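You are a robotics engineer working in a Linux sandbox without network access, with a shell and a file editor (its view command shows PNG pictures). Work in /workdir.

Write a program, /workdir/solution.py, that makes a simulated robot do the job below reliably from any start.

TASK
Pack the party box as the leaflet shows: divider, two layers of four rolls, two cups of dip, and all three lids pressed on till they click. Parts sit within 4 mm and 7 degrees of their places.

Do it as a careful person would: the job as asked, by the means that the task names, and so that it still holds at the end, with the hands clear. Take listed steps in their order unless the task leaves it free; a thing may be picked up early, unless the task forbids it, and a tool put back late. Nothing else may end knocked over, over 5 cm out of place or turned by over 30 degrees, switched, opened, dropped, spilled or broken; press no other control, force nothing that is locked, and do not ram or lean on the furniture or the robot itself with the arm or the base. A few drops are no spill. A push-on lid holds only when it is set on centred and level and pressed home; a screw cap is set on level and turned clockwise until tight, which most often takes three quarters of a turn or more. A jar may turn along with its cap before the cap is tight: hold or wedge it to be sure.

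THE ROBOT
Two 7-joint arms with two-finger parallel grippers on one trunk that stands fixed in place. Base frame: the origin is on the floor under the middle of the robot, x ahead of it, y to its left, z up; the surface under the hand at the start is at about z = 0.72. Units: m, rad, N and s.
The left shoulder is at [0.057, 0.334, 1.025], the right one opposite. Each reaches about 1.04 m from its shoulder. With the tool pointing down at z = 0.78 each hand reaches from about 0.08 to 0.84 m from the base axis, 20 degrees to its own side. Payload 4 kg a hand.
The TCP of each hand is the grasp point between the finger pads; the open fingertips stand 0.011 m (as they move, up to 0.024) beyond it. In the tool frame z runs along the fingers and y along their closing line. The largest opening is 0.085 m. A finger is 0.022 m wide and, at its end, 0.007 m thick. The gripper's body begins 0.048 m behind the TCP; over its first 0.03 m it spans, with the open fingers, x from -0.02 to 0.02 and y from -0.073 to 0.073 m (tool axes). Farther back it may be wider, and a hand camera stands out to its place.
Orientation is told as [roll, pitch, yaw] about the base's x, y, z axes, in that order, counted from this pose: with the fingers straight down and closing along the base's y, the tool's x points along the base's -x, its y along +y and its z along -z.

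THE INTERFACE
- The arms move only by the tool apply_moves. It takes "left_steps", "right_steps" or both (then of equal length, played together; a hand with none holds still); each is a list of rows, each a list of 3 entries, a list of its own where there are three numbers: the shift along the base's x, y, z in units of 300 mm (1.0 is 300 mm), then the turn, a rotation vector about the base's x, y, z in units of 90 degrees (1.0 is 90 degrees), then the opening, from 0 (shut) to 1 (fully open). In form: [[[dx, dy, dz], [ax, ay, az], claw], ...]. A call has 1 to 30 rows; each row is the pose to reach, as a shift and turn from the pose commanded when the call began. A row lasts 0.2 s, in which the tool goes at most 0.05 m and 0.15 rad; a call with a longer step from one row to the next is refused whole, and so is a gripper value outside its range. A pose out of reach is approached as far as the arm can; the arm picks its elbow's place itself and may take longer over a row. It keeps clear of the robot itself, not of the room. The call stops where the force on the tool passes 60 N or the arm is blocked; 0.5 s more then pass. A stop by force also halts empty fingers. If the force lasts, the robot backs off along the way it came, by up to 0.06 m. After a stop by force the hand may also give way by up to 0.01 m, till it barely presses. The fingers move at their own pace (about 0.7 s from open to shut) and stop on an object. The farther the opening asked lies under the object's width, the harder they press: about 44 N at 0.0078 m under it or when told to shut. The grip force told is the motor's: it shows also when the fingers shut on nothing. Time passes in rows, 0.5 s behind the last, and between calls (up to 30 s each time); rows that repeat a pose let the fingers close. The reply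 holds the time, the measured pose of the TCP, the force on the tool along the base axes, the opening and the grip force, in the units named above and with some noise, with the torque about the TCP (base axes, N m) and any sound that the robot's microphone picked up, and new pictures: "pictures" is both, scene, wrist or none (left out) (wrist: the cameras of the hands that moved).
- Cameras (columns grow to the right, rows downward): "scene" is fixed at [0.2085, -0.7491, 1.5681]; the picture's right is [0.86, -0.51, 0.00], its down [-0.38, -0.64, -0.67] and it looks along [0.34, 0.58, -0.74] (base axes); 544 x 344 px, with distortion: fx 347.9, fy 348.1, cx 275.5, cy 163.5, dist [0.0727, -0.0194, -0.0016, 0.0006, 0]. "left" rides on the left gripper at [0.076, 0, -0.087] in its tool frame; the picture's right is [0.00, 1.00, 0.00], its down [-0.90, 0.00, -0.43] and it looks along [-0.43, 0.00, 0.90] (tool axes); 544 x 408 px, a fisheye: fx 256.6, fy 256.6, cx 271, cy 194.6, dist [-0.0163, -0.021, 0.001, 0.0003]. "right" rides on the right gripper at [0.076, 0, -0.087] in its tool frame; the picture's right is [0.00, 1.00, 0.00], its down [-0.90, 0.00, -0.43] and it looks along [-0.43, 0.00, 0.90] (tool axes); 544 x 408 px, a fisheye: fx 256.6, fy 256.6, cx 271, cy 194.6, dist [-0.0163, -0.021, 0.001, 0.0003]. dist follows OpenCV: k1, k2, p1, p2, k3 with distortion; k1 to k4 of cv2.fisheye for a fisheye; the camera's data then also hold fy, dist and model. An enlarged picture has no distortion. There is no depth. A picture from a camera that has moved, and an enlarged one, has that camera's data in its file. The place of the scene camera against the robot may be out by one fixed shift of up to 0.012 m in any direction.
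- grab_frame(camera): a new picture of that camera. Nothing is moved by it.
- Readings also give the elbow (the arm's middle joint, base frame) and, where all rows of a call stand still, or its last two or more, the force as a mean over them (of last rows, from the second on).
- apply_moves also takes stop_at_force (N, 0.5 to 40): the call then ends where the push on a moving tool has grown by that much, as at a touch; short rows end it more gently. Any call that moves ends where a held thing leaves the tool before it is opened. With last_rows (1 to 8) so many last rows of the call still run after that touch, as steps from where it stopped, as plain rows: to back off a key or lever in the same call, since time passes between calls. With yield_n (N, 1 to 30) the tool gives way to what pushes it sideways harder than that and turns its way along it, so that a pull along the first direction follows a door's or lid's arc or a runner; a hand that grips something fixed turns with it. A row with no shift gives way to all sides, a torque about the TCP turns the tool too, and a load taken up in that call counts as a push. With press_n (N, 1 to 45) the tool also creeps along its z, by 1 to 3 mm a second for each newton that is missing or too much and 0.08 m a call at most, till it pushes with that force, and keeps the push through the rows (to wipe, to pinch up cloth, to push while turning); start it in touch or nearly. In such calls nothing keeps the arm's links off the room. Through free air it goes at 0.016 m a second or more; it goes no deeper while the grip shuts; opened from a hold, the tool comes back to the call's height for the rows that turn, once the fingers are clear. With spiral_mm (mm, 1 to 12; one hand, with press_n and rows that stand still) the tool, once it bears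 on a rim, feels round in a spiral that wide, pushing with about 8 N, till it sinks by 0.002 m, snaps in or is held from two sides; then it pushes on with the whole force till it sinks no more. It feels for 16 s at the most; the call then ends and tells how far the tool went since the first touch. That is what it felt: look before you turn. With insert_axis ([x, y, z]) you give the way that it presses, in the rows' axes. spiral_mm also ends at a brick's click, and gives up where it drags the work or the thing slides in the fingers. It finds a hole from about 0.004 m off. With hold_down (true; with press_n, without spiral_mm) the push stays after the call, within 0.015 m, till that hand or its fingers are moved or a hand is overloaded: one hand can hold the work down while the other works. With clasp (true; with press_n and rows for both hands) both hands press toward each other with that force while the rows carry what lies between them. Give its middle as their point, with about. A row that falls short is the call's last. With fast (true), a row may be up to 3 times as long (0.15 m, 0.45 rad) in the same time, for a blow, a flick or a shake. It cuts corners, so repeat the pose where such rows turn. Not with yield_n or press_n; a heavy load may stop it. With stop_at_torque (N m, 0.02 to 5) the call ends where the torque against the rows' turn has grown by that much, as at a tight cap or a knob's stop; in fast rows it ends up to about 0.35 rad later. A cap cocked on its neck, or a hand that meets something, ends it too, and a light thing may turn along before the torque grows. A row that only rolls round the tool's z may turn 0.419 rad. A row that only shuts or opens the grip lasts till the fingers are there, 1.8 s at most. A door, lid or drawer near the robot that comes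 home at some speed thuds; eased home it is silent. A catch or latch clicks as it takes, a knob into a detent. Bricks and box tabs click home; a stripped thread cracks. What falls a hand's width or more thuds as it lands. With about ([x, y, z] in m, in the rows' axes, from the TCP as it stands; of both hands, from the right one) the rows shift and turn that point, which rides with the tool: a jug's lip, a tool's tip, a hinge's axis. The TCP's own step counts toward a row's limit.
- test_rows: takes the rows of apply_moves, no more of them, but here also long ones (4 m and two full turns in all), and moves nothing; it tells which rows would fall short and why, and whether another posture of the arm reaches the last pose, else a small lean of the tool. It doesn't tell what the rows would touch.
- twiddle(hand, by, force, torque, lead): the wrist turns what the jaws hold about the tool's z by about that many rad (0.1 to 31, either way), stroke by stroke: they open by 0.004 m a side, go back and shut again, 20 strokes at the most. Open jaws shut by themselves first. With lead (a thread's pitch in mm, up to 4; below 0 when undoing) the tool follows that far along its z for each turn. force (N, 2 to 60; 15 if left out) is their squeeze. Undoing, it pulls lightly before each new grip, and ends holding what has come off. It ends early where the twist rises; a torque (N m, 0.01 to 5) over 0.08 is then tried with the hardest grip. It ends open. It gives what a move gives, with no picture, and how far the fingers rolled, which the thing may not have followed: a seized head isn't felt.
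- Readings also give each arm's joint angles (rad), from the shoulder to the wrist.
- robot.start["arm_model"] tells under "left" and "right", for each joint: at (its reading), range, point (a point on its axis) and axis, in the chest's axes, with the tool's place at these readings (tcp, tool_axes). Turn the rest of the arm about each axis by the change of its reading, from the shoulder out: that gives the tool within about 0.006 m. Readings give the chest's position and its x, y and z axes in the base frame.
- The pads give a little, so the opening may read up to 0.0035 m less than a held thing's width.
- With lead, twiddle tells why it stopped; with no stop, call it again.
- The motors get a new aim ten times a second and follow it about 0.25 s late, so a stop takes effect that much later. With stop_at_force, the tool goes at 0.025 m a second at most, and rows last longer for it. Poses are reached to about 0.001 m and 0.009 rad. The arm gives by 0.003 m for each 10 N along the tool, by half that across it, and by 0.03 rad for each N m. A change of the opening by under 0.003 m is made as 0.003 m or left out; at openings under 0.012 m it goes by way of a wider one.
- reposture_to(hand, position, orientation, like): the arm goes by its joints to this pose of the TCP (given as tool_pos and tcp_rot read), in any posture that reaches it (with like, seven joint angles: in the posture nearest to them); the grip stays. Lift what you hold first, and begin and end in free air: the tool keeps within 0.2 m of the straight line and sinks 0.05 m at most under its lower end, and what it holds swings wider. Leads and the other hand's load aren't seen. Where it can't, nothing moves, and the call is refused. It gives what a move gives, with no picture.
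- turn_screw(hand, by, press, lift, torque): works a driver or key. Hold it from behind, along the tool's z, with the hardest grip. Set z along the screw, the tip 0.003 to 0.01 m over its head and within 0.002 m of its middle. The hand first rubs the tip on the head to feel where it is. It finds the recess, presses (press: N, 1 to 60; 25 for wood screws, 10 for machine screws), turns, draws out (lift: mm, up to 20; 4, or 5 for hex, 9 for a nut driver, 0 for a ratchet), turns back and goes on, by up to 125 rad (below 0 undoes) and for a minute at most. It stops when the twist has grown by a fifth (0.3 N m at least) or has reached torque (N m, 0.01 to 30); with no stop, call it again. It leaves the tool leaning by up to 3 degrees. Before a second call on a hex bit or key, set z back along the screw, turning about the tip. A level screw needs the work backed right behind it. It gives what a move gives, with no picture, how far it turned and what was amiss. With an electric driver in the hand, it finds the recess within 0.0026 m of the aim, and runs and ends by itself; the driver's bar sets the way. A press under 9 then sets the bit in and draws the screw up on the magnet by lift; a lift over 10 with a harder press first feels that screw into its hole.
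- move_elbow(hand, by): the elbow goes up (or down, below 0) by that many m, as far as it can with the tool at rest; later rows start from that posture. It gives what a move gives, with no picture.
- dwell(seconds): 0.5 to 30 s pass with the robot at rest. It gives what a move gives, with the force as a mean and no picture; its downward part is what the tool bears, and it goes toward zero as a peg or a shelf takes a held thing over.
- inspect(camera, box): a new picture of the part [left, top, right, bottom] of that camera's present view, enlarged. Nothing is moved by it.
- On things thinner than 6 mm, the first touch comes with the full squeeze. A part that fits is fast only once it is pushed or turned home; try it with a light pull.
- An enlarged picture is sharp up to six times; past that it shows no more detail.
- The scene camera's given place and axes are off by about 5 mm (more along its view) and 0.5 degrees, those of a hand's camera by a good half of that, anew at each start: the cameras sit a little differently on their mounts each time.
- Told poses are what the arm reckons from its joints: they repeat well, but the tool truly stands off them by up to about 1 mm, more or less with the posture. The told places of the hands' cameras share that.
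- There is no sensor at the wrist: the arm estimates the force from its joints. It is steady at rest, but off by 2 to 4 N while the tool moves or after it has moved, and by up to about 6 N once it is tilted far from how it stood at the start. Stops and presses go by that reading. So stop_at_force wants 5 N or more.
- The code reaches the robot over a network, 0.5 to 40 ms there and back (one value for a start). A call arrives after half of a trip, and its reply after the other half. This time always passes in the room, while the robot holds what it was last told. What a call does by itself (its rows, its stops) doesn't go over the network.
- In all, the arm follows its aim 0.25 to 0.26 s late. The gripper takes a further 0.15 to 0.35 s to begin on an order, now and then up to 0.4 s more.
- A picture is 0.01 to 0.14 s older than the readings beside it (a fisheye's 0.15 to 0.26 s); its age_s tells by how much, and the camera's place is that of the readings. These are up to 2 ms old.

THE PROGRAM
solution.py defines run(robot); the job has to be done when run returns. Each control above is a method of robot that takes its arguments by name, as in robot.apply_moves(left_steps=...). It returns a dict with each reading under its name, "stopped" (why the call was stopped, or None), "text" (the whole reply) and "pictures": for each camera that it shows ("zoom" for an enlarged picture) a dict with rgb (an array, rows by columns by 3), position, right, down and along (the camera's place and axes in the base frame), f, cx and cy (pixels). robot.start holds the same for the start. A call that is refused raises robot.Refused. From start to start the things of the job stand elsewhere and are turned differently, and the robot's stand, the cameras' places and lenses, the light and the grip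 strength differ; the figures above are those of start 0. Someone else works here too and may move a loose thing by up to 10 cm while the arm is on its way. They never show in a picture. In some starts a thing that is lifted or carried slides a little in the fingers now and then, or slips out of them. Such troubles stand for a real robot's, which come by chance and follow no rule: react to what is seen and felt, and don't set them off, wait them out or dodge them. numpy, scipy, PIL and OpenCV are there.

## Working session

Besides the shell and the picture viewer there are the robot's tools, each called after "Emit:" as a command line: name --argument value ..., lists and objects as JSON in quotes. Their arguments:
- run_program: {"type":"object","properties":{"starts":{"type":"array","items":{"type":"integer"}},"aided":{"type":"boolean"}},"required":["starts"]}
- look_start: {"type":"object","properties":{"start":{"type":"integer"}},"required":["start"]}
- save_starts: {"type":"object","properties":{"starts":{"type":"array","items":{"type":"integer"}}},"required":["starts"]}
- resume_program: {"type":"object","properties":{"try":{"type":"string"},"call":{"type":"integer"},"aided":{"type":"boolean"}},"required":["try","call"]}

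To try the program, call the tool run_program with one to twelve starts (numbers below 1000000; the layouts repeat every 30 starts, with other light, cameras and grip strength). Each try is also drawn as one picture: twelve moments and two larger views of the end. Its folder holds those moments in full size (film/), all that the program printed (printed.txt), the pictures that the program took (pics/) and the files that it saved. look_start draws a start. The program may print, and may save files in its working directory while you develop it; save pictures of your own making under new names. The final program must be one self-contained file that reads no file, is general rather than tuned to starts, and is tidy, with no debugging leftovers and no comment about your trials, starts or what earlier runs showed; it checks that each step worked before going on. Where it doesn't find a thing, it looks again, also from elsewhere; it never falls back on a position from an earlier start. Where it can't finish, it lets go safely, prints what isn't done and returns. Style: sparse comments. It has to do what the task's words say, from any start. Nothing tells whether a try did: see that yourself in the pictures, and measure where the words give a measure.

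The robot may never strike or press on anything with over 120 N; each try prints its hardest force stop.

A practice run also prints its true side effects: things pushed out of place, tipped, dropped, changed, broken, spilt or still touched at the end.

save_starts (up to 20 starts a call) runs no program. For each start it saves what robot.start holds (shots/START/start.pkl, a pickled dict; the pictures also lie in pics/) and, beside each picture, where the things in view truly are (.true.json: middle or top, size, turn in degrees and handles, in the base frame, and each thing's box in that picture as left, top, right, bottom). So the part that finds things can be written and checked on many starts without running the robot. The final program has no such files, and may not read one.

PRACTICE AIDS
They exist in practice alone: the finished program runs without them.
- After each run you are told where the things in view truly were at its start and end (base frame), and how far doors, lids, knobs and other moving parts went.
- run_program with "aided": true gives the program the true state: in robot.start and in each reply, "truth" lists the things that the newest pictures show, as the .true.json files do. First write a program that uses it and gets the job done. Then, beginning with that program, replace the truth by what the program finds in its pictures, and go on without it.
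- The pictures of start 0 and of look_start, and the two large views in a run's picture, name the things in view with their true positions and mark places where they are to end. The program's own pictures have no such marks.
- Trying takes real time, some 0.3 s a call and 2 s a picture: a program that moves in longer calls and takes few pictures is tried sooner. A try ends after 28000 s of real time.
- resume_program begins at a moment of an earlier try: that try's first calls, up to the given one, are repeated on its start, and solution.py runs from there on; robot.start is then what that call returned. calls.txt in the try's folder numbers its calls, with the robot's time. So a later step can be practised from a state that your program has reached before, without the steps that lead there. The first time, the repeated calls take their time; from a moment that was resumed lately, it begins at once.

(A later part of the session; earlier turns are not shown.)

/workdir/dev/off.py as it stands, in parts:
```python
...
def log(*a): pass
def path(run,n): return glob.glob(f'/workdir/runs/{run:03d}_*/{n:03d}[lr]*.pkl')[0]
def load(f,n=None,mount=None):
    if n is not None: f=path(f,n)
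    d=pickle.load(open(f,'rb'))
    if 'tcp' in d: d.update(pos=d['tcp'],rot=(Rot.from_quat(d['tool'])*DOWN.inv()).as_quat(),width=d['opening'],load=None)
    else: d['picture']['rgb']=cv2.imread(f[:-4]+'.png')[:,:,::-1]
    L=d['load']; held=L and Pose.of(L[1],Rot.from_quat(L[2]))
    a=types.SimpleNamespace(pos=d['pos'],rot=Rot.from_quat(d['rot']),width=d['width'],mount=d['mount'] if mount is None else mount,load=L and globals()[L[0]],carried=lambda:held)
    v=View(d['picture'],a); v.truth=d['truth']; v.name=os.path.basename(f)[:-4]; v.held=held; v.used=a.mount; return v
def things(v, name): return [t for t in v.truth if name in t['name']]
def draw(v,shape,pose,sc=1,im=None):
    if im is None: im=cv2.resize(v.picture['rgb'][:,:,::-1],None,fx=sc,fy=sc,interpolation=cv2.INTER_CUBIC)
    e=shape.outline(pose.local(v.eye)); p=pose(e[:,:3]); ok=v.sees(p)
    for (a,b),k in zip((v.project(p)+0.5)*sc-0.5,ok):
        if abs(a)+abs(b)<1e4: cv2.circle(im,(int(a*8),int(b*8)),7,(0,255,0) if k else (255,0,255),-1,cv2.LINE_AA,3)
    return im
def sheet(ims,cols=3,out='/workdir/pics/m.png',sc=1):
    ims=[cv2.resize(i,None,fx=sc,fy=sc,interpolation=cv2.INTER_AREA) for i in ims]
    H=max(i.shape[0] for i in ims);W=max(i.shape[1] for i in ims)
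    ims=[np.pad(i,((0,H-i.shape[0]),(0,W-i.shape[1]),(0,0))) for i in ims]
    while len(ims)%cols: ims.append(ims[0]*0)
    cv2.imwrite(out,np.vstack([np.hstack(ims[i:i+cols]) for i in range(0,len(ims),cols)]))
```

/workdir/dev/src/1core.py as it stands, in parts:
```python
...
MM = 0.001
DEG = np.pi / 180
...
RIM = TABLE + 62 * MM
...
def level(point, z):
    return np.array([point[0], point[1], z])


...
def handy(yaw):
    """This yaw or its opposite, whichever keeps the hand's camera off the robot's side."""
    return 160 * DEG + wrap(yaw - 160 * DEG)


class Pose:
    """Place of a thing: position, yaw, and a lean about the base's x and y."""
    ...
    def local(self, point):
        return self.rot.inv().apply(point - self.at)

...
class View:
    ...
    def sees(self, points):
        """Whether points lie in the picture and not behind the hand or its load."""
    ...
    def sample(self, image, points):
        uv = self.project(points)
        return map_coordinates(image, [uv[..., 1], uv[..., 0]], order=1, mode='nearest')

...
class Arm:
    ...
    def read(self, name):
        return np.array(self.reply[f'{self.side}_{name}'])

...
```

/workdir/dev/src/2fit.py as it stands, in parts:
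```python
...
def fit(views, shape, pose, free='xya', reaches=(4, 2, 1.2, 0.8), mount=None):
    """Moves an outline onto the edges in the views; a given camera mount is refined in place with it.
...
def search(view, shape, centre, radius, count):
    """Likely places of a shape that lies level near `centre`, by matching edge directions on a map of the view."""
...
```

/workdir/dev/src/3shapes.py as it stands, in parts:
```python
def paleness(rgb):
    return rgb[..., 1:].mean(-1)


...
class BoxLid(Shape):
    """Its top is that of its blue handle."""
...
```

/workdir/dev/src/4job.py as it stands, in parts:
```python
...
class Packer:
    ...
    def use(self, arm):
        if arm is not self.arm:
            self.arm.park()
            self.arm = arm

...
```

Emit:
run_program --starts '[3,5,7,14]' --aided true

```text
start 3: the program ran to its end; ended at 687 s after 550 calls; force stops 0; side effects: none; picture: runs/045_start3/film.png
truly, at the start (base frame, m): party box middle [0.385, -0.13, 0.751], turned -90.0 degrees; divider middle [0.307, -0.529, 0.751], turned -88.0 degrees; fluted liner middle [0.464, -0.332, 0.737], turned -88.0 degrees; fried party roll middle [0.458, 0.274, 0.734], turned 1.0 degrees; fried party roll middle [0.459, 0.219, 0.734], turned 1.0 degrees; fried party roll middle [0.46, 0.164, 0.734], turned 1.0 degrees; fried party roll middle [0.461, 0.109, 0.734], turned 1.0 degrees; fluted liner middle [0.469, -0.482, 0.737], turned -88.0 degrees; fried party roll middle [0.351, 0.273, 0.734], turned 1.0 degrees; fried party roll middle [0.352, 0.218, 0.734], turned 1.0 degrees; fried party roll middle [0.353, 0.163, 0.734], turned 1.0 degrees; fried party roll middle [0.354, 0.108, 0.734], turned 1.0 degrees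; dip cup middle [0.259, 0.266, 0.742], turned -89.0 degrees; dip cup middle [0.26, 0.193, 0.742], turned -89.0 degrees; cup lid middle [0.261, 0.12, 0.728], turned -89.0 degrees; cup lid middle [0.262, 0.047, 0.728], turned -89.0 degrees
truly, at the end (base frame, m): party box middle [0.388, -0.13, 0.751], turned -90.0 degrees; divider middle [0.388, -0.165, 0.751], turned -90.0 degrees; fluted liner middle [0.387, -0.095, 0.737], turned -90.0 degrees; fried party roll middle [0.389, -0.049, 0.762], turned 0.0 degrees; fried party roll middle [0.387, -0.111, 0.762], turned 0.0 degrees; fluted liner middle [0.388, -0.096, 0.763], turned -90.0 degrees; fried party roll middle [0.387, -0.08, 0.762], turned 0.0 degrees; fried party roll middle [0.387, -0.144, 0.762], turned 0.0 degrees; dip cup middle [0.358, -0.198, 0.742], turned -88.0 degrees; dip cup middle [0.417, -0.198, 0.742], turned -134.0 degrees; cup lid middle [0.417, -0.198, 0.758], turned -44.0 degrees; cup lid middle [0.358, -0.198, 0.758], turned -37.0 degrees; party box lid middle [0.388, -0.13, 0.789], turned -90.0 degrees
The box is packed and all three lids clicked.

start 5: the program ran to its end; ended at 765 s after 624 calls; force stops 0; side effects: none; picture: runs/045_start5/film.png
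truly, at the start (base frame, m): party box middle [0.425, -0.233, 0.751], turned -85.0 degrees; divider middle [0.355, -0.637, 0.751], turned -90.0 degrees; fluted liner middle [0.518, -0.445, 0.737], turned -90.0 degrees; fried party roll middle [0.52, 0.179, 0.734], turned 2.0 degrees; fried party roll middle [0.522, 0.124, 0.734], turned 2.0 degrees; fried party roll middle [0.524, 0.069, 0.734], turned 2.0 degrees; fried party roll middle [0.526, 0.014, 0.734], turned 2.0 degrees; fluted liner middle [0.518, -0.595, 0.737], turned -90.0 degrees; fried party roll middle [0.413, 0.175, 0.734], turned 2.0 degrees; fried party roll middle [0.415, 0.12, 0.734], turned 2.0 degrees; fried party roll middle [0.417, 0.065, 0.734], turned 2.0 degrees; fried party roll middle [0.419, 0.01, 0.734], turned 2.0 degrees; dip cup middle [0.321, 0.166, 0.742], turned -88.0 degrees; dip cup middle [0.324, 0.093, 0.742], turned -88.0 degrees; cup lid middle [0.327, 0.02, 0.728], turned -88.0 degrees; cup lid middle [0.329, -0.053, 0.728], turned -88.0 degrees
truly, at the end (base frame, m): party box middle [0.426, -0.233, 0.751], turned -84.0 degrees; divider middle [0.429, -0.268, 0.751], turned -84.0 degrees; fluted liner middle [0.423, -0.199, 0.763], turned -85.0 degrees; fried party roll middle [0.418, -0.155, 0.762], turned 5.0 degrees; fried party roll middle [0.425, -0.213, 0.762], turned 5.0 degrees; fried party roll middle [0.418, -0.153, 0.736], turned 6.0 degrees; fried party roll middle [0.425, -0.214, 0.736], turned 5.0 degrees; fluted liner middle [0.423, -0.199, 0.737], turned -84.0 degrees; fried party roll middle [0.422, -0.184, 0.762], turned 6.0 degrees; fried party roll middle [0.427, -0.244, 0.762], turned 5.0 degrees; fried party roll middle [0.421, -0.183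, 0.736], turned 6.0 degrees; fried party roll middle [0.427, -0.244, 0.736], turned 7.0 degrees; dip cup middle [0.404, -0.303, 0.742], turned -126.0 degrees; dip cup middle [0.464, -0.297, 0.742], turned -49.0 degrees; cup lid middle [0.464, -0.297, 0.758], turned -37.0 degrees; cup lid middle [0.404, -0.303, 0.758], turned -37.0 degrees
The box is packed and all three lids clicked.

start 7: the program ran to its end; ended at 782 s after 601 calls; force stops 0; side effects: none; picture: runs/045_start7/film.png
truly, at the start (base frame, m): party box middle [0.517, -0.081, 0.751], turned -86.0 degrees; divider middle [0.455, -0.487, 0.751], turned -90.0 degrees; fluted liner middle [0.618, -0.295, 0.737], turned -90.0 degrees; fried party roll middle [0.621, 0.332, 0.734], turned 1.0 degrees; fried party roll middle [0.622, 0.277, 0.734], turned 1.0 degrees; fried party roll middle [0.623, 0.222, 0.734], turned 1.0 degrees; fried party roll middle [0.625, 0.167, 0.734], turned 1.0 degrees; fluted liner middle [0.618, -0.445, 0.737], turned -90.0 degrees; fried party roll middle [0.514, 0.33, 0.734], turned 1.0 degrees; fried party roll middle [0.515, 0.275, 0.734], turned 1.0 degrees; fried party roll middle [0.516, 0.22, 0.734], turned 1.0 degrees; fried party roll middle [0.518, 0.165, 0.734], turned 1.0 degrees; dip cup middle [0.422, 0.322, 0.742], turned -89.0 degrees; dip cup middle [0.424, 0.249, 0.742], turned -89.0 degrees; cup lid middle [0.425, 0.176, 0.728], turned -89.0 degrees; cup lid middle [0.427, 0.103, 0.728], turned -89.0 degrees
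truly, at the end (base frame, m): party box middle [0.519, -0.082, 0.751], turned -85.0 degrees; divider middle [0.522, -0.117, 0.751], turned -85.0 degrees; fluted liner middle [0.517, -0.048, 0.763], turned -85.0 degrees; fried party roll middle [0.512, -0.004, 0.762], turned 5.0 degrees; fried party roll middle [0.518, -0.063, 0.762], turned 5.0 degrees; fluted liner middle [0.518, -0.047, 0.737], turned -85.0 degrees; fried party roll middle [0.515, -0.032, 0.762], turned 5.0 degrees; fried party roll middle [0.52, -0.094, 0.762], turned 4.0 degrees; dip cup middle [0.495, -0.151, 0.742], turned -83.0 degrees; dip cup middle [0.553, -0.146, 0.742], turned -51.0 degrees; cup lid middle [0.553, -0.146, 0.758], turned -38.0 degrees; cup lid middle [0.495, -0.151, 0.758], turned -25.0 degrees; party box lid middle [0.519, -0.082, 0.79], turned -85.0 degrees
Stopped: no box lid to be found. Not done: box lid

start 14: the program ran to its end; ended at 735 s after 579 calls; force stops 0; side effects: none; picture: runs/045_start14/film.png
truly, at the start (base frame, m): party box middle [0.583, -0.242, 0.751], turned -93.0 degrees; divider middle [0.505, -0.637, 0.751], turned -90.0 degrees; fluted liner middle [0.668, -0.445, 0.737], turned -90.0 degrees; fried party roll middle [0.667, 0.175, 0.734], turned 0.0 degrees; fried party roll middle [0.667, 0.12, 0.734], turned 0.0 degrees; fried party roll middle [0.667, 0.065, 0.734], turned 0.0 degrees; fried party roll middle [0.667, 0.01, 0.734], turned 0.0 degrees; fluted liner middle [0.668, -0.595, 0.737], turned -90.0 degrees; fried party roll middle [0.56, 0.175, 0.734], turned 0.0 degrees; fried party roll middle [0.56, 0.12, 0.734], turned 0.0 degrees; fried party roll middle [0.56, 0.065, 0.734], turned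 0.0 degrees; fried party roll middle [0.56, 0.01, 0.734], turned 0.0 degrees; dip cup middle [0.468, 0.169, 0.742], turned -90.0 degrees; dip cup middle [0.468, 0.096, 0.742], turned -90.0 degrees; cup lid middle [0.468, 0.023, 0.728], turned -90.0 degrees; cup lid middle [0.468, -0.05, 0.728], turned -90.0 degrees
truly, at the end (base frame, m): party box middle [0.588, -0.241, 0.751], turned -93.0 degrees; divider middle [0.586, -0.276, 0.751], turned -93.0 degrees; fluted liner middle [0.589, -0.207, 0.763], turned -93.0 degrees; fried party roll middle [0.594, -0.162, 0.762], turned -3.0 degrees; fried party roll middle [0.591, -0.19, 0.762], turned -3.0 degrees; fried party roll middle [0.591, -0.223, 0.762], turned -3.0 degrees; fluted liner middle [0.59, -0.207, 0.737], turned -93.0 degrees; fried party roll middle [0.586, -0.254, 0.762], turned -4.0 degrees; dip cup middle [0.613, -0.311, 0.742], turned -93.0 degrees; dip cup middle [0.556, -0.309, 0.742], turned -59.0 degrees; cup lid middle [0.613, -0.311, 0.758], turned -138.0 degrees; cup lid middle [0.556, -0.309, 0.758], turned -150.0 degrees; party box lid middle [0.588, -0.241, 0.789], turned -93.0 degrees
The box is packed and all three lids clicked.
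```

```bash
cd /workdir; for s in 3 5 7 14; do echo "## $s"; grep -v -E "  top|near |  box |elbow|ribs|mount|sighted|== " runs/045_start$s/log.txt | cut -c1-125 | grep -v -E "grip|CHECK roll" | head -48; done; tail -12 runs/045_start7/log.txt | cut -c1-200
```

```text
## 3
019 lowered -1.7 [ 1.7 -0.9  0.9] False
021   try 0.0 0.0 761.8 in
021 lowered -0.1 [ 0.4 -1.3  3.8] False
022 CHECK divider [-35.5   0.3  -4. ] [0.  0.  0.2] 0.9 true (-35 -0 -31 a0 t0)
023 search liner 0.19 [463.0 -332.4 748.3 a1.5 s0.76] [[463.1 -332.4 749.9 a1.5 s0.91], [467.3 -482.4 750.0 a1.6 s0.89]]
026 lowered 0.2 [ 0.6 -0.2  4.4] False
027 CHECK liner [ 34.7   0.3 -32.5] [-0.3 -0.1 -0.1] 0.96 true (34 0 -45 a0 t0)
044 search liner 0.19 [467.4 -482.3 751.4 a1.4 s0.82] [[467.4 -482.3 749.9 a1.5 s0.98]]
047 lowered -0.1 [ 1.1 -0.7  5.4] False
048 CHECK liner [34.7  0.3 -6.4] [ 0.1 -0.  -0.2] 0.95 true (35 0 -45 a0 t0) (34 0 -19 a0 t0)
053   nudge [ 2.6 -2. ] touch -1.7 False [ 0.5 -1.   3.8]
062 search box 0.19 [385.5 -130.8 782.0 a90.1 s0.83] [[385.5 -130.8 781.9 a90.1 s0.86], [261.0 -137.0 779.1 a90.1 s0.73]]
066 search box 0.19 [385.3 -131.5 782.0 a90.3 s0.82] [[385.3 -131.5 782.0 a90.3 s0.83]]
067 held roll [-0.1  1.9  0. ] [0.  0.  0.1] 1.0
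073 release [-68.4 -29.3 -22.4] [-0.1  0.1]
075 cup [-68.29 -29.64] 0.99
080 release [-68.3  29.9 -23. ] [0.1 0. ]
082 cup [-67.65  29.2 ] 0.99
088 cup [-68.32 -29.66] 0.99
092 lid [-68.5 -29.5   4.1] [-0. -0.] 0.99
093 HEARD snap
093   push -1.9 [-1.6 -0.6 18.9] True
095 lid [-68.5 -29.3   3. ] [-0. -0.] 0.99
101 cup [-67.75  29.3 ] 0.99
105 lid [-67.2  29.    4.4] [ 4.3 -0.1] 0.97
106 STOP stopped in row 14 (right hand): the force on the tool changed by as much as was asked; the commanded pose now 
106   nudge [-1.6  0. ] touch -1.1 True [ 0.2 -1.3  2.1]
108 lid [-68.1  29.2   4.6] [-0. -0.] 1.0
109 HEARD snap
109   push -2.5 [ 0.6 -0.6 17. ] True
111 lid [-68.   29.4   3.2] [-0. -0.] 0.99
112 search box lid 0.19 [301.4 -380.3 748.1 a91.7 s0.67] [[301.3 -379.4 749.7 a91.6 s0.99]]
115 STOP stopped in row 5 (right hand): the force on the tool changed by as much as was asked; the commanded pose now l
115 lowered 2.4 [ 0.4 -1.6  2.6] True
116 CHECK box lid [-0.3 -1.6 17.4] [0.1 1.4 0. ] 0.9 true
117 HEARD snap
117   push 1.3 [-5.1 -4.8 36.7] True
118 CHECK box lid [ 1.9 -0.1 17.2] [-0.1  0.2  0. ] 1.0 true
## 5
019 lowered -1.5 [0.4 0.8 2.3] False
021 STOP stopped in row 9 (right hand): the force on the tool changed by as much as was asked; the commanded pose now l
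021   try 0.0 0.0 768.0 STOP
023   try 0.0 0.0 762.1 in
023 STOP stopped in row 14 (right hand): the force on the tool changed by as much as was asked; the commanded pose now 
023 lowered -0.2 [1.6 0.5 2.3] True
024 CHECK divider [-35.2   0.9  -4. ] [0.  0.  0.2] 0.72 true (-35 1 -31 a0 t0)
025 search liner 0.19 [517.7 -594.8 751.8 a0.0 s0.70] [[517.7 -444.4 749.4 a-0.1 s0.94], [517.9 -594.8 749.9 a-0.1 s0.94]]
028 lowered -0.0 [1.  0.5 5.5] False
029 CHECK liner [ 35.1   0.6 -32.9] [-0.3  0.3 -0. ] 0.94 true (35 1 -45 a0 t0)
046 search liner 0.19 [517.9 -445.0 748.4 a-0.1 s0.83] [[518.1 -445.0 750.0 a-0.1 s0.95]]
049 lowered -0.0 [ 3.1 -2.5  6.5] False
050 CHECK liner [34.1  0.5 -6.3] [-0.1 -0.1 -0.2] 0.96 true (34 1 -19 a0 t0) (34 1 -45 a1 t0)
055   nudge [ 0.5 -3.7] touch -1.9 False [ 0.7 -0.3  2.8]
063 held roll [-1.6 -0.2 -0. ] [ 0.  -0.   0.1] 1.0
073 release [-68.2 -29.7 -23.2] [ 0.  -0.1]
075 cup [-68.08 -30.74] 0.99
080 release [-68.7  29.8 -23.2] [ 0.1 -0.1]
082 cup [-68.39  29.3 ] 0.95
088 cup [-68.08 -30.79] 0.99
092 lid [-68.1 -31.    4.3] [ 0. -0.] 0.99
093 HEARD snap
093   push -1.6 [-1.5  0.3 18.8] True
095 lid [-67.8 -30.9   3.2] [3.5 0. ] 0.99
101 cup [-68.38  29.22] 0.96
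105 lid [-68.4  28.9   4.5] [-0. -0.] 0.99
106 HEARD snap
106   push -1.8 [-2.   0.4 24.1] True
108 lid [-68.4  29.1   3.1] [ 0. -0.] 1.0
109 search box lid 0.19 [355.3 -487.8 747.4 a90.0 s0.51] [[355.1 -486.8 749.4 a90.0 s0.97]]
111 held box lid [ 0.1 -0.6 -7.3] [-0.   0.  -0.1] 0.95
112 STOP stopped in row 5 (right hand): the force on the tool changed by as much as was asked; the commanded pose now l
112 lowered 5.1 [ 2.1 -1.2  2.3] True
114 STOP stopped in row 4 (right hand): the force on the tool changed by as much as was asked; the commanded pose now l
114 lowered 5.2 [2.4 1.1 2.1] True
116 STOP stopped in row 5 (right hand): the force on the tool changed by as much as was asked; the commanded pose now l
116 lowered 1.9 [1.4 1.  3.5] True
117 CHECK box lid [ 0.5 -1.  17.1] [-0.1  0.5  0. ] 0.99 true
118 HEARD snap
118   push 2.2 [-2.8 -1.9 19.5] True
119 CHECK box lid [ 1.   0.9 16.9] [-0. -0.  0.] 1.0 true
## 7
019 lowered -0.7 [-1.4 -0.7  0.4] False
021   try 0.0 0.0 761.6 in
021 lowered 0.1 [-1.2 -0.6  3.6] False
022 CHECK divider [-35.6   0.2  -4. ] [ 0.  0. -0.] 0.82 true (-34 -0 -31 a-1 t0)
023 search liner 0.19 [617.0 -444.5 750.9 a-0.1 s0.82] [[617.1 -444.5 749.7 a-0.1 s0.86], [617.2 -294.0 749.3 a-0.0 s0.69]]
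025 held liner [-0.5  0.6 -1.3] [ 0.1 -0.3 -0.1] 0.75
026 held liner [-0.3 -0.1  0.1] [0.  0.1 0.1] 0.75
026 lowered 0.1 [-1.3 -0.1  3.5] False
027 CHECK liner [ 34.3   0.  -32.2] [ 0.1  0.1 -0.3] 0.89 true (33 0 -45 a0 t0)
032   nudge [ 2.3 -2.2] touch -1.6 False [-0.9 -0.1  2.3]
036 held roll [-0.4  1.8 -0. ] [-0.  -0.   0.4] 1.0
040 held roll [-0.4  1.6  0. ] [ 0.  -0.   0.3] 1.0
048 search liner 0.19 [616.9 -295.0 750.6 a-0.1 s0.77] [[617.0 -295.1 749.5 a-0.1 s0.82]]
050 held liner [-0.6  0.2 -0.1] [ 0.1  0.1 -0. ] 0.72
051 lowered 0.3 [-1.6  0.   2.5] False
052 CHECK liner [34.5 -0.4 -6.5] [-0.  -0.1 -0.2] 0.87 true (34 -1 -19 a0 t0) (34 -2 -45 a0 t0)
057   nudge [-0.5 -3.8] touch -1.6 False [ 0.3 -1.4  1.4]
061 held roll [-1.   1.4 -0. ] [ 0.  -0.   0.2] 1.0
073 held cup [0.7 1.1 0.8] [0. 0. 0.] 0.86
075 release [-68.8 -29.5 -22.1] [-0.1  0. ]
077 cup [-68.2  -29.76] 1.0
082 release [-68.6  29.7 -22.7] [0.1 0. ]
084 cup [-68.52  29.14] 0.99
090 cup [-68.26 -29.64] 1.0
094 lid [-68.  -29.9   4.2] [ 0. -0.] 0.96
095 HEARD snap
095   push -2.7 [-2.9  1.  14.5] True
097 lid [-66.9 -28.8   2.9] [ 0. -0.] 1.0
101 held cup lid [0.4 1.5 0.2] [-0.  -0.4  0.1] 0.89
103 cup [-68.6   29.27] 0.99
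107 lid [-68.8  29.    4.1] [ 0.3 -2. ] 1.0
108 HEARD snap
108   push -2.2 [-0.8  3.  15.5] True
110 lid [-67.5  29.7   3. ] [ 0.1 -2.2] 1.0
111 search box lid 0.19 [454.7 -338.0 746.7 a89.9 s0.50] [[454.5 -336.7 749.2 a89.9 s0.97]]
114 STOP stopped in row 4 (right hand): the force on the tool changed by as much as was asked; the commanded pose now l
114 lowered 1.8 [-1.5  0.5  1.1] True
115 search box lid 0.19 [517.7 -81.5 799.5 a94.7 s0.32] []
116 search box lid 0.34 [519.3 -82.7 799.5 a94.8 s0.49] [[517.0 -83.6 791.1 a94.7 s0.73]]
117 search box lid 0.19 [515.7 -87.3 791.1 a95.0 s0.28] []
118 search box lid 0.34 [517.0 -83.1 791.1 a94.8 s0.71] [[517.5 -88.8 790.7 a94.8 s0.72]]
119 search box lid 0.19 [514.3 -86.9 790.7 a94.4 s0.26] []
## 14
019 lowered -0.6 [0.6 0.3 1.4] False
021   try 0.0 0.0 761.8 in
021 lowered 0.1 [0.8 0.4 3.7] False
022 CHECK divider [-35.3   0.6  -4. ] [ 0.   0.  -0.1] 0.81 true (-35 0 -31 a0 t0)
023 search liner 0.19 [668.4 -594.3 751.3 a0.1 s0.81] [[668.6 -594.3 749.9 a-0.0 s0.96], [668.1 -444.1 749.8 a-0.1 s0.94]]
026 lowered -0.1 [-0.3  0.6  4.4] False
027 CHECK liner [ 35.2  -0.4 -32.2] [-0.1 -0.1 -0.4] 0.92 true (35 -0 -45 a0 t0)
047 lowered -0.3 [0.  0.2 3.9] False
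048 CHECK liner [34.8  0.5 -6.5] [-0.2 -0.  -0.1] 0.99 true (35 1 -19 a0 t0) (35 -0 -45 a0 t0)
053 search roll 0.19 [523.1 -642.0 734.0 a-0.2 s0.00] []
054 search roll 0.34 [523.1 -642.0 734.0 a-0.2 s0.00] []
071 release [-68.7 -29.9 -22.1] [-0.  0.]
073 cup [-68.11 -29.78] 1.0
078 release [-68.4  29.6 -22.6] [-0.4 -0. ]
080 cup [-68.55  29.07] 0.97
086 cup [-68.18 -29.78] 1.0
090 lid [-68.3 -30.2   4.3] [ 0.1 -3. ] 0.96
091   nudge [-0.1  1.9] touch -0.9 False [0.  1.9 7. ]
093 lid [-68.3 -28.9   4.2] [ 0. -0.] 1.0
094 HEARD snap
094   push -2.7 [-3.7  0.6 22.4] True
096 lid [-68.5 -28.8   3.2] [-2.6 -0. ] 0.99
102 cup [-68.53  29.17] 0.94
106 lid [-68.1  29.1   4.7] [ 4.  -0.2] 1.0
107 STOP stopped in row 14 (right hand): the force on the tool changed by as much as was asked; the commanded pose now 
107   nudge [-1.7  0.1] touch -0.8 True [0.1 1.6 2. ]
109 lid [-69.1  29.4   4.4] [-0. -0.] 1.0
110 HEARD snap
110   push -2.2 [-4.3  0.1 21.4] True
112 lid [-69.1  29.1   3.4] [-2.7 -0.1] 1.0
113 search box lid 0.19 [505.7 -485.3 746.7 a90.1 s0.51] [[505.5 -486.6 749.2 a90.0 s0.99]]
115 held box lid [ 0.5  0.1 -3.9] [ 0.   0.  -0.1] 1.0
116 lowered 1.3 [-2.   0.4  6.8] False
117 CHECK box lid [-0.1 -1.4 17.1] [0.  0.6 0. ] 0.95 true
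118 HEARD snap
118   push 2.1 [-8.1 -1.8 31.2] True
119 CHECK box lid [ 1.4 -1.1 16.8] [0.  0.1 0. ] 0.97 true
112   elbow right 29 [ -7. -70.  23.]
114 STOP stopped in row 4 (right hand): the force on the tool changed by as much as was asked; the commanded pose now l
114 lowered 1.8 [-1.5  0.5  1.1] True
115 search box lid 0.19 [517.7 -81.5 799.5 a94.7 s0.32] []
116 search box lid 0.34 [519.3 -82.7 799.5 a94.8 s0.49] [[517.0 -83.6 791.1 a94.7 s0.73]]
117 search box lid 0.19 [515.7 -87.3 791.1 a95.0 s0.28] []
118 search box lid 0.34 [517.0 -83.1 791.1 a94.8 s0.71] [[517.5 -88.8 790.7 a94.8 s0.72]]
119 search box lid 0.19 [514.3 -86.9 790.7 a94.4 s0.26] []
121 sighted box lid 0 []
124 sighted box lid 0 []
127 sighted box lid 0 []
127   elbow right 41 [ 36. 122.  35.]
```

```bash
cd /workdir; cat > /tmp/t.py <<'E'
exec(open('/workdir/dev/off.py').read())
ims=[]
for d,n in (('045_start7',115),('045_start14',117),('045_start5',111),('045_start5',112)):
    v=load(glob.glob(f'/workdir/runs/{d}/{n:03d}*.pkl')[0])
    t=things(v,'box lid'); print(v.name,[(x['centre'],x['yaw'],x['tilt'],x['size']) for x in t], v.held, [(x['centre'],x['yaw']) for x in v.truth if x['name']=='party box'])
    t=t[0]; tp=Pose(np.array(t['centre'])+10.5*MM*Z,handy(t['yaw']*DEG))
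    print('   ',[fit([v],BoxLid,tp,f,r) for f,r in (('xya',(3,1.5,1)),('xyzarp',(3,1.5,1)),('xya',(6,3,1.5,1)))])
    ims.append(draw(v,BoxLid,tp,1.4) if n!=115 else cv2.resize(v.picture['rgb'][:,:,::-1],None,fx=1.4,fy=1.4,interpolation=cv2.INTER_CUBIC))
sheet(ims,2)
E
python /tmp/t.py
```

```text
115r_examine [] None [([0.519, -0.082, 0.751], -85.0)]Traceback (most recent call last):
  File "/tmp/t.py", line 6, in <module>
    t=t[0]; tp=Pose(np.array(t['centre'])+10.5*MM*Z,handy(t['yaw']*DEG))
      ~^^^
IndexError: list index out of range
```

View /workdir/pics/m.png

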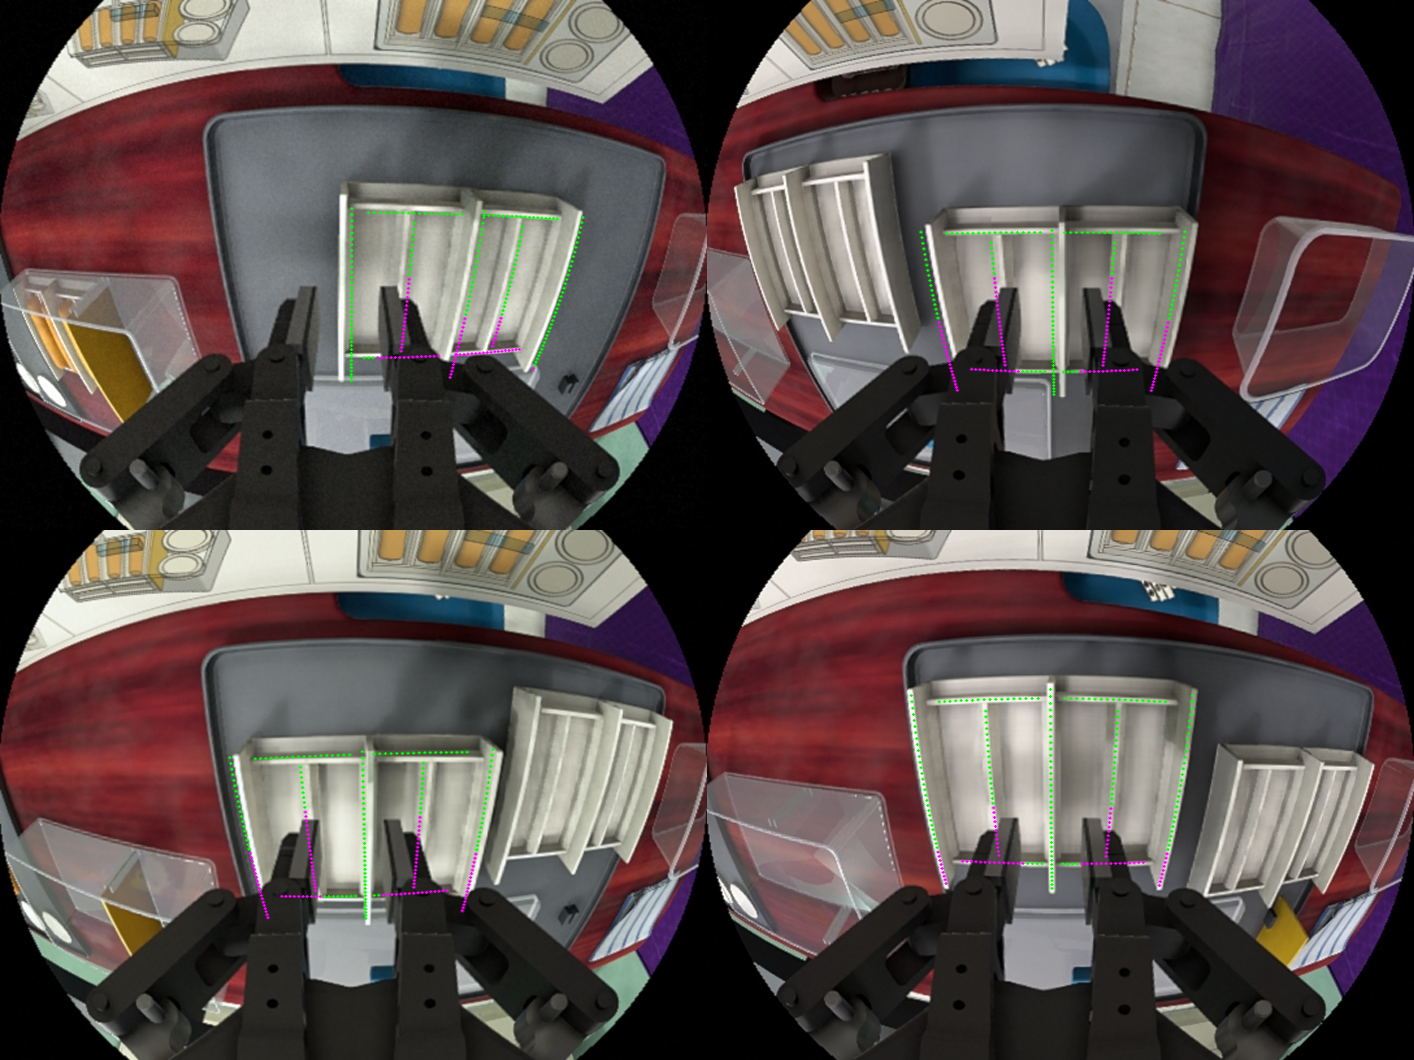

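```bash
cd /workdir; cat > /tmp/t.py <<'E'
exec(open('/workdir/dev/off.py').read())
ims=[]
for d,n in (('045_start7',115),('045_start14',117),('045_start5',111),('045_start5',112)):
    v=load(glob.glob(f'/workdir/runs/{d}/{n:03d}*.pkl')[0])
    t=things(v,'box lid'); b=[x for x in v.truth if x['name']=='party box'][0]; print(v.name,[(x['centre'],x['yaw'],x['tilt']) for x in t], v.held, b['centre'],b['yaw'])
    tp=v.held or Pose(level(b['centre'],RIM+BoxLid.home),handy(b['yaw']*DEG))
    print('   ',[fit([v],BoxLid,tp,f,r) for f,r in (('xya',(3,1.5,1)),('xyzarp',(3,1.5,1)),('xya',(6,3,1.5,1)),('xyzarp',(6,3,1.5,1)))])
    ims.append(draw(v,BoxLid,tp,1.4))
sheet(ims,2)
E
python /tmp/t.py
```

```text
115r_examine [] None [0.519, -0.082, 0.751] -85.0
    [[517.69 -81.48 799.50 a94.73 s0.31], [517.64 -82.17 801.50 a94.44 l-0.3,-0.4 s0.36], [517.69 -81.51 799.50 a94.76 s0.32], [517.65 -82.06 801.59 a94.53 l-0.4,-0.4 s0.36]]
117r_examine [] None [0.586, -0.242, 0.751] -93.0
    [[587.02 -241.66 799.50 a87.12 s0.95], [587.41 -241.67 799.14 a87.11 l0.0,0.6 s0.95], [587.02 -241.67 799.50 a87.12 s0.95], [587.41 -241.69 799.13 a87.11 l0.0,0.6 s0.95]]
111r_examine [] [426.74 -232.89 874.30 a95.68 l-0.2,-0.1 s0.00] [0.426, -0.233, 0.751] -84.0
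    [[426.87 -231.37 874.30 a95.66 l-0.2,-0.1 s0.50], [427.79 -232.89 867.15 a95.62 l0.0,0.3 s0.97], [423.65 -231.65 874.30 a95.56 l-0.2,-0.1 s0.63], [427.91 -232.88 867.15 a95.62 l-0.0,0.5 s0.99]]
112r_approach [] [426.94 -233.36 832.01 a95.61 l-0.2,-0.1 s0.00] [0.426, -0.233, 0.751] -84.0
    [[426.61 -233.38 832.01 a95.65 l-0.2,-0.1 s0.98], [427.75 -233.43 832.38 a95.65 l-0.1,1.0 s0.97], [426.61 -233.39 832.01 a95.65 l-0.2,-0.1 s0.98], [427.80 -233.41 832.36 a95.64 l-0.1,1.1 s0.98]]
```

View /workdir/pics/m.png

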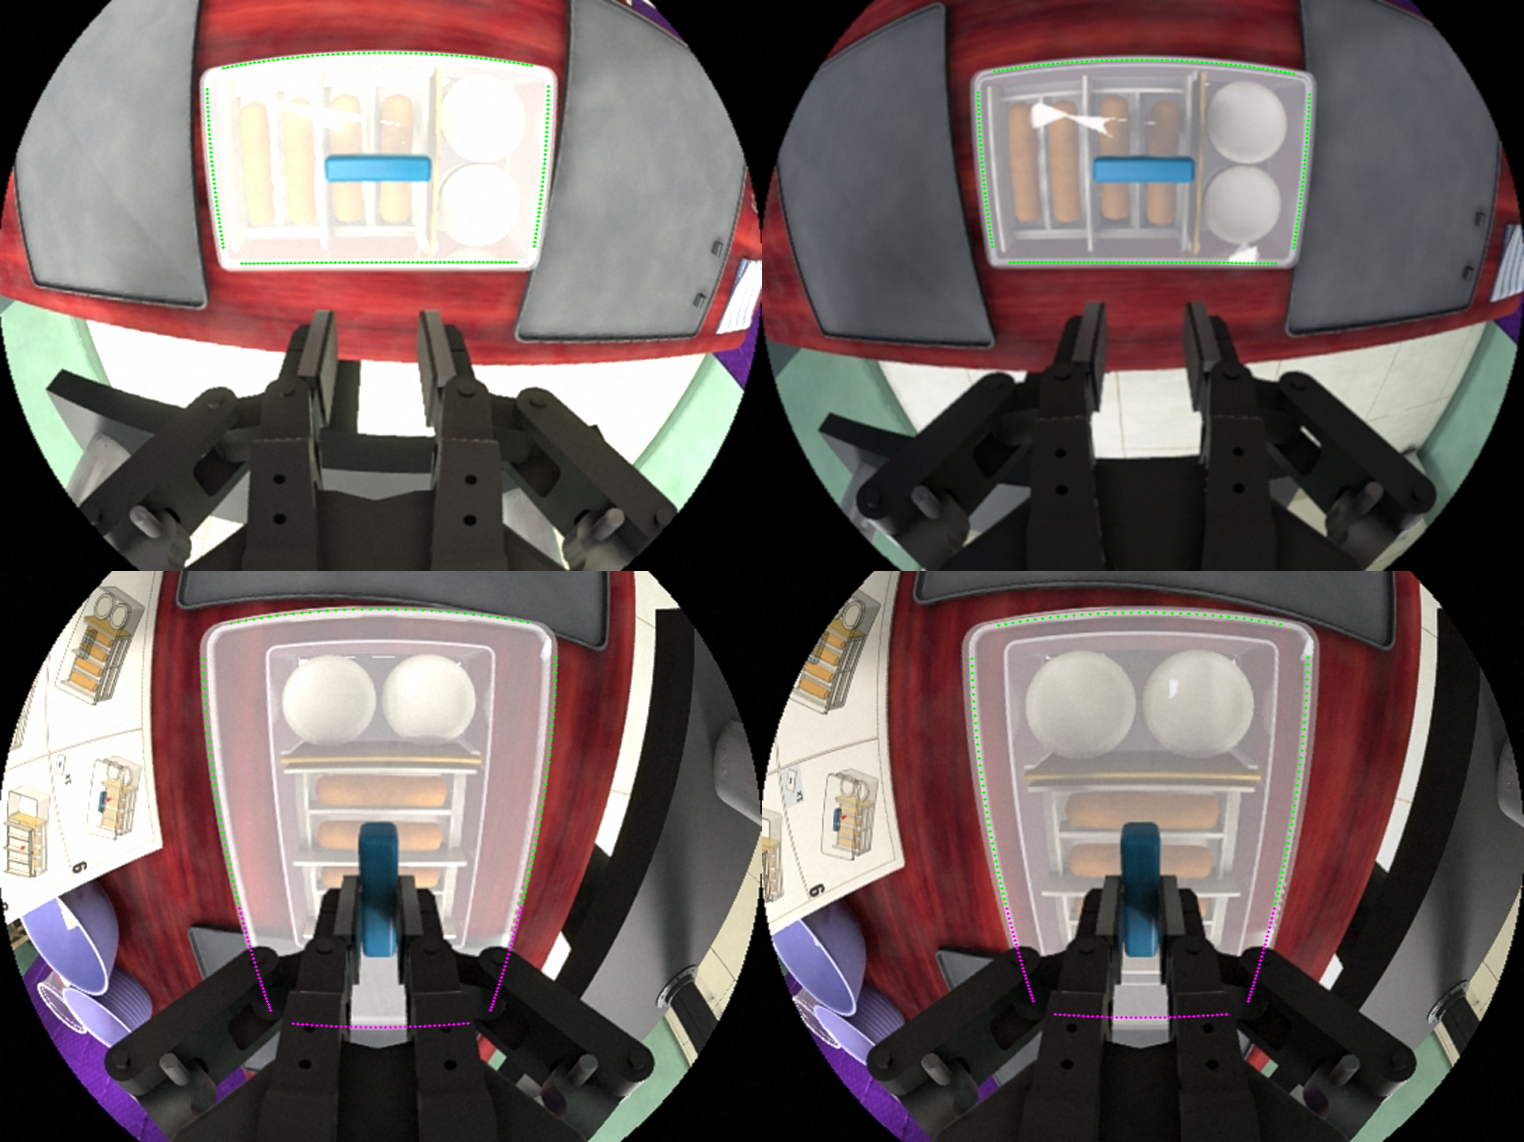

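```bash
cd /workdir; cat > /tmp/t.py <<'E'
exec(open('/workdir/dev/off.py').read())
import re
cases=[]
for lf in sorted(glob.glob('/workdir/runs/0[34][0-9]*/log.txt')):
    d=os.path.dirname(lf)
    if not re.search('03[79]|045',d): continue
    txt=open(lf).read()
    if '== box lid' not in txt: continue
    n0=int(re.search(r'(\d+) == box lid',txt)[1])
    m=re.search(r'(\d+) near box lid \[(\S+) (\S+) (\S+) a(\S+) s(\S+)\]',txt)
    tray=Pose(np.array([float(m[i]) for i in (2,3,4)])*MM,float(m[5])*DEG); n1=int(m[1])
    for f in sorted(glob.glob(d+'/[0-9]*.pkl')):
        n=int(os.path.basename(f)[:3])
        if n<n1-1 or 'survey' in f or n>n1+9: continue
        v=load(f); b=[x for x in v.truth if x['name']=='party box']
        if v.held: kind,p='held',v.held
        elif n<=n1: kind,p='tray',tray
        elif b: kind,p='box',Pose(level(b[0]['centre'],RIM+BoxLid.home),handy(b[0]['yaw']*DEG))
        else: continue
        q=fit([v],BoxLid,p,'xyza',(6,3,1.5,1)); cases.append((d[-11:],kind,f,p,q))
pickle.dump([(a,b,c,(p.at,p.yaw,p.lean),(q.at,q.yaw,q.lean,q.score)) for a,b,c,p,q in cases],open('/tmp/lids.pkl','wb'))
print(len(cases))
import matplotlib; matplotlib.use('Agg'); import matplotlib.pyplot as plt
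fig,ax=plt.subplots(3,4,figsize=(16,10))
off=np.linspace(-8,10,73)
for d,kind,f,p,q in cases:
    if q.score<0.85 and not (kind=='box' and 'start7' in d): continue
    if q.score<0.85: q=p
    v=load(f); im=paleness(v.rgb); row=['tray','held','box'].index(kind)
    for c,(a,o) in enumerate(((Y*65.5,Y),(-Y*65.5,-Y),(X*105.5,X),(-X*105.5,-X))):
        t=np.cross(Z,o); pts=q(((a+t*np.linspace(-35,35,15)[:,None])[:,None]+o*off[:,None]-23.3*Z).reshape(-1,3)*MM)
        if v.sees(pts).mean()<0.9: continue
        e=q.local(v.eye)/MM; sl=(a@o-e@o)/(e[2]+23.3)
        ax[row,c].plot(off,np.median(v.sample(im,pts).reshape(15,-1),0),lw=0.7); ax[row,c].set_title(f'{kind} side{c} slope {sl:.2f}'); ax[row,c].grid(True)
plt.tight_layout(); plt.savefig('/workdir/pics/m.png',dpi=80)
E
python /tmp/t.py
```

```text
87Traceback (most recent call last):
  File "/tmp/t.py", line 23, in <module>
    import matplotlib; matplotlib.use('Agg'); import matplotlib.pyplot as plt
    ^^^^^^^^^^^^^^^^^
ModuleNotFoundError: No module named 'matplotlib'
```

View /workdir/pics/m.png

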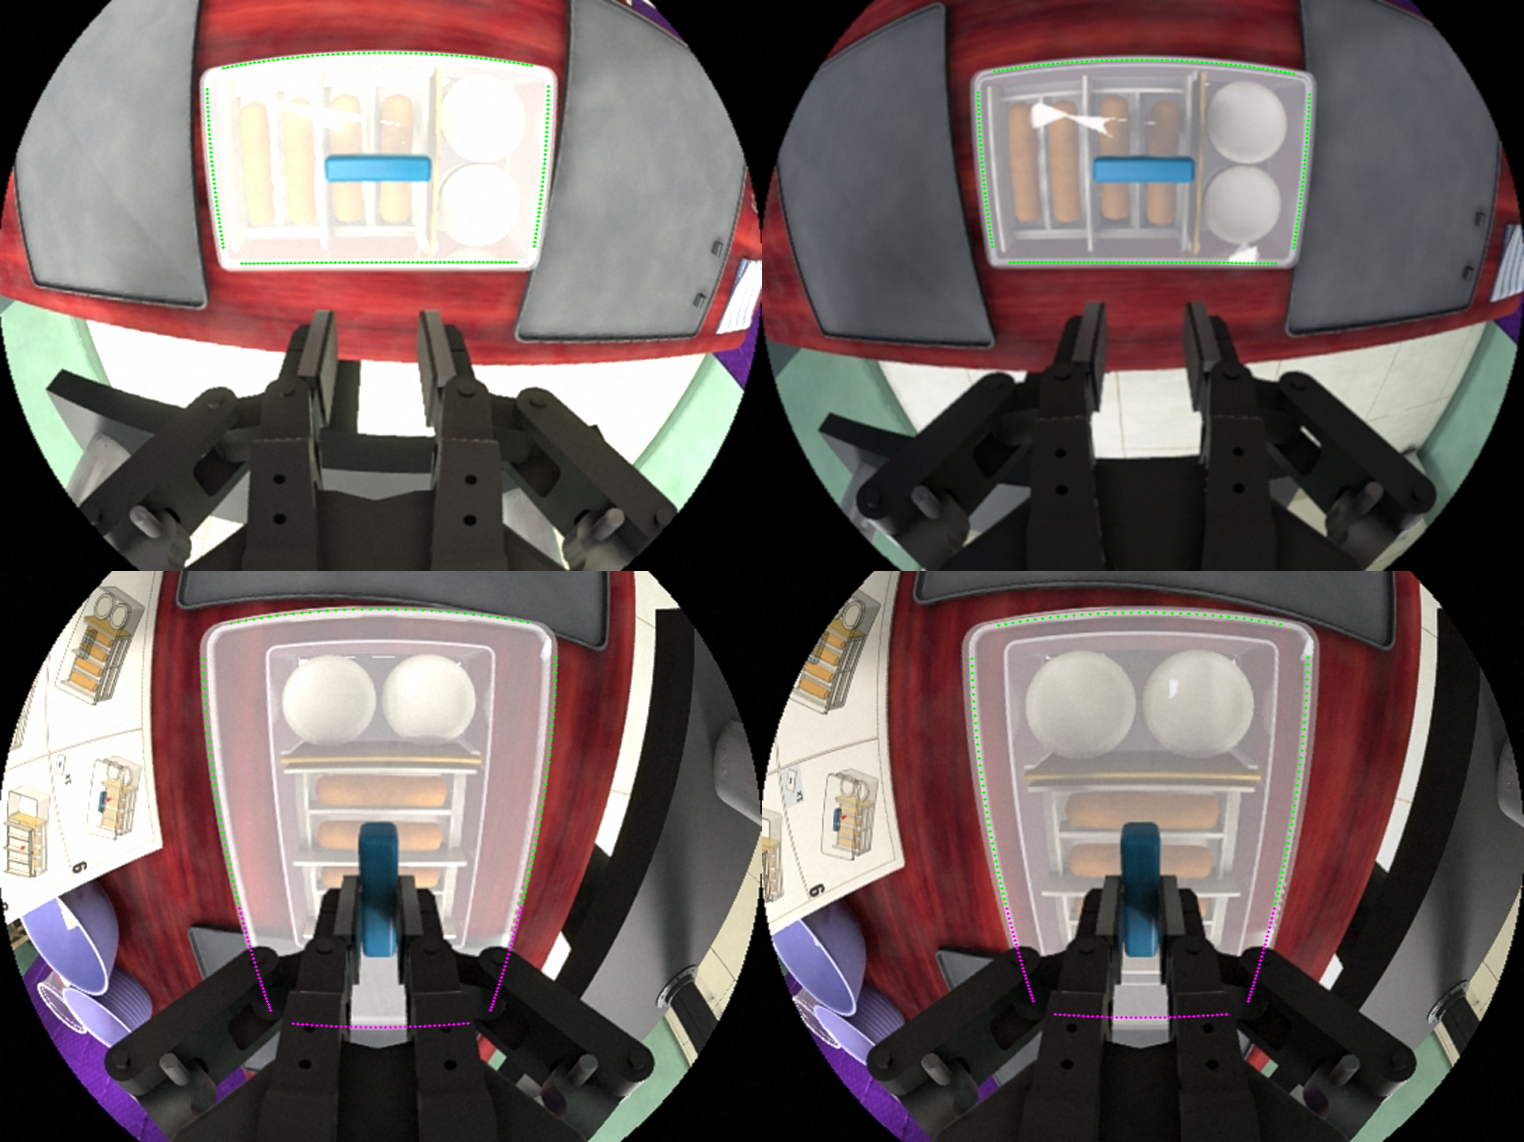

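```bash
cd /workdir; cat > /tmp/t.py <<'E'
exec(open('/workdir/dev/off.py').read())
cases=pickle.load(open('/tmp/lids.pkl','rb'))
off=np.linspace(-8,12,81); R=[]; shown=set()
for d,kind,f,p,q in cases:
    sc=q[3]; q=Pose(*q[:3])
    if sc<0.85: 
        if not(kind=='box' and 'start7' in d and '115' in f): continue
        q=Pose(*p)
    v=load(f); im=paleness(v.rgb)
    for c,(a,o) in enumerate(((Y*65.5,Y),(-Y*65.5,-Y),(X*105.5,X),(-X*105.5,-X))):
        t=np.cross(Z,o); pts=q(((a+t*np.linspace(-35,35,15)[:,None])[:,None]+o*off[:,None]-23.3*Z).reshape(-1,3)*MM)
        if v.sees(pts).mean()<0.9: continue
        e=q.local(v.eye)/MM; sl=(a@o-e@o)/(e[2]+23.3)
        prof=np.median(v.sample(im,pts).reshape(15,-1),0); g=-gaussian_filter1d(prof,1.5,order=1)
        pk=[i for i in range(1,80) if g[i]>g[i-1] and g[i]>=g[i+1] and g[i]>0.25*g.max()]
        R.append((['tray','held','box'].index(kind),c//2,sl,off[pk[-1]],g[pk[-1]]))
        if (kind,c//2,sc<0.85) not in shown: shown.add((kind,c//2,sc<0.85)); print(d,kind,c,round(sl,2),prof[::4].round().astype(int))
R=np.array(R)
for k in range(3):
  for c in range(2):
    r=R[(R[:,0]==k)&(R[:,1]==c)]
    for lo,hi in ((-1,.2),(.2,.4),(.4,.55),(.55,.8),(.8,3)):
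        s=r[(r[:,2]>lo)&(r[:,2]<=hi)]
        if len(s): print(k,c,len(s),'slope %.2f'%s[:,2].mean(),'off',np.percentile(s[:,3],(10,50,90)).round(1),'g',np.percentile(s[:,4],(10,50)).round(1))
E
python /tmp/t.py
```

```text
/037_start0 tray 0 0.45 [175 176 175 175 175 182 194 210 224 199 173 159 134 121 119 122 122 120 121 121 120]
/037_start0 tray 2 0.5 [178 176 176 176 175 177 188 205 217 205 176 157 142 108  85  75  55  42  36  34  50]
/037_start0 held 3 0.24 [221 167 167 167 168 165 179 215 249 236 170 110  53  52  53  53  54  53  51  51  51]
/037_start0 box 0 0.48 [188 189 189 189 188 193 212 242 244 243 218 179 155 132  86  51  44  46  45  44  46]
/037_start0 box 2 0.56 [241 208 192 192 193 203 230 246 241 233 206 162 152 144 103  55  39  38  36  32  31]
/045_start3 held 0 0.69 [166 167 166 165 166 175 194 204 213 189 152 142 143 149 127  69  48  49  48  46  46]
/045_start7 box 0 0.44 [233 233 233 234 234 239 253 254 255 255 254 253 218 185 130  89  70  68  67  65  65]
/045_start7 box 2 0.5 [254 253 248 246 246 251 254 255 255 255 249 218 194 164 103  56  43  43  42  40  38]
0 0 11 slope 0.17 off [1.2 1.5 1.5] g [10.2 12.6]
0 0 6 slope 0.40 off [3.2 3.2 3.6] g [5.4 6.4]
0 0 23 slope 0.44 off [3.  3.8 4.2] g [4.3 6.1]
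0 1 8 slope 0.18 off [1.7 1.8 1.8] g [13.  15.3]
0 1 22 slope 0.50 off [4.5 6.  7.8] g [3.3 5.3]
0 1 8 slope 1.14 off [10.2 10.8 10.9] g [7.4 9.5]
1 0 2 slope 0.67 off [6.3 6.4 6.5] g [14.  14.3]
1 1 5 slope 0.20 off [2.6 2.8 3. ] g [14.2 20.5]
1 1 22 slope 0.22 off [2.5 3.  3.2] g [ 9.  15.5]
2 0 20 slope 0.17 off [1.5 1.5 1.8] g [15. 18.]
2 0 5 slope 0.39 off [3.4 3.5 6.3] g [10.5 12.5]
2 0 35 slope 0.43 off [3.8 5.2 6.2] g [ 7.8 10.7]
2 1 9 slope 0.18 off [1.5 1.8 2. ] g [16.7 19.1]
2 1 1 slope 0.20 off [2. 2. 2.] g [19.4 19.4]
2 1 38 slope 0.50 off [5.2 5.8 6.1] g [6.2 9.5]
2 1 2 slope 0.56 off [5.8 6.  6.2] g [12.  12.3]
2 1 1 slope 1.14 off [6.5 6.5 6.5] g [4.7 4.7]
```

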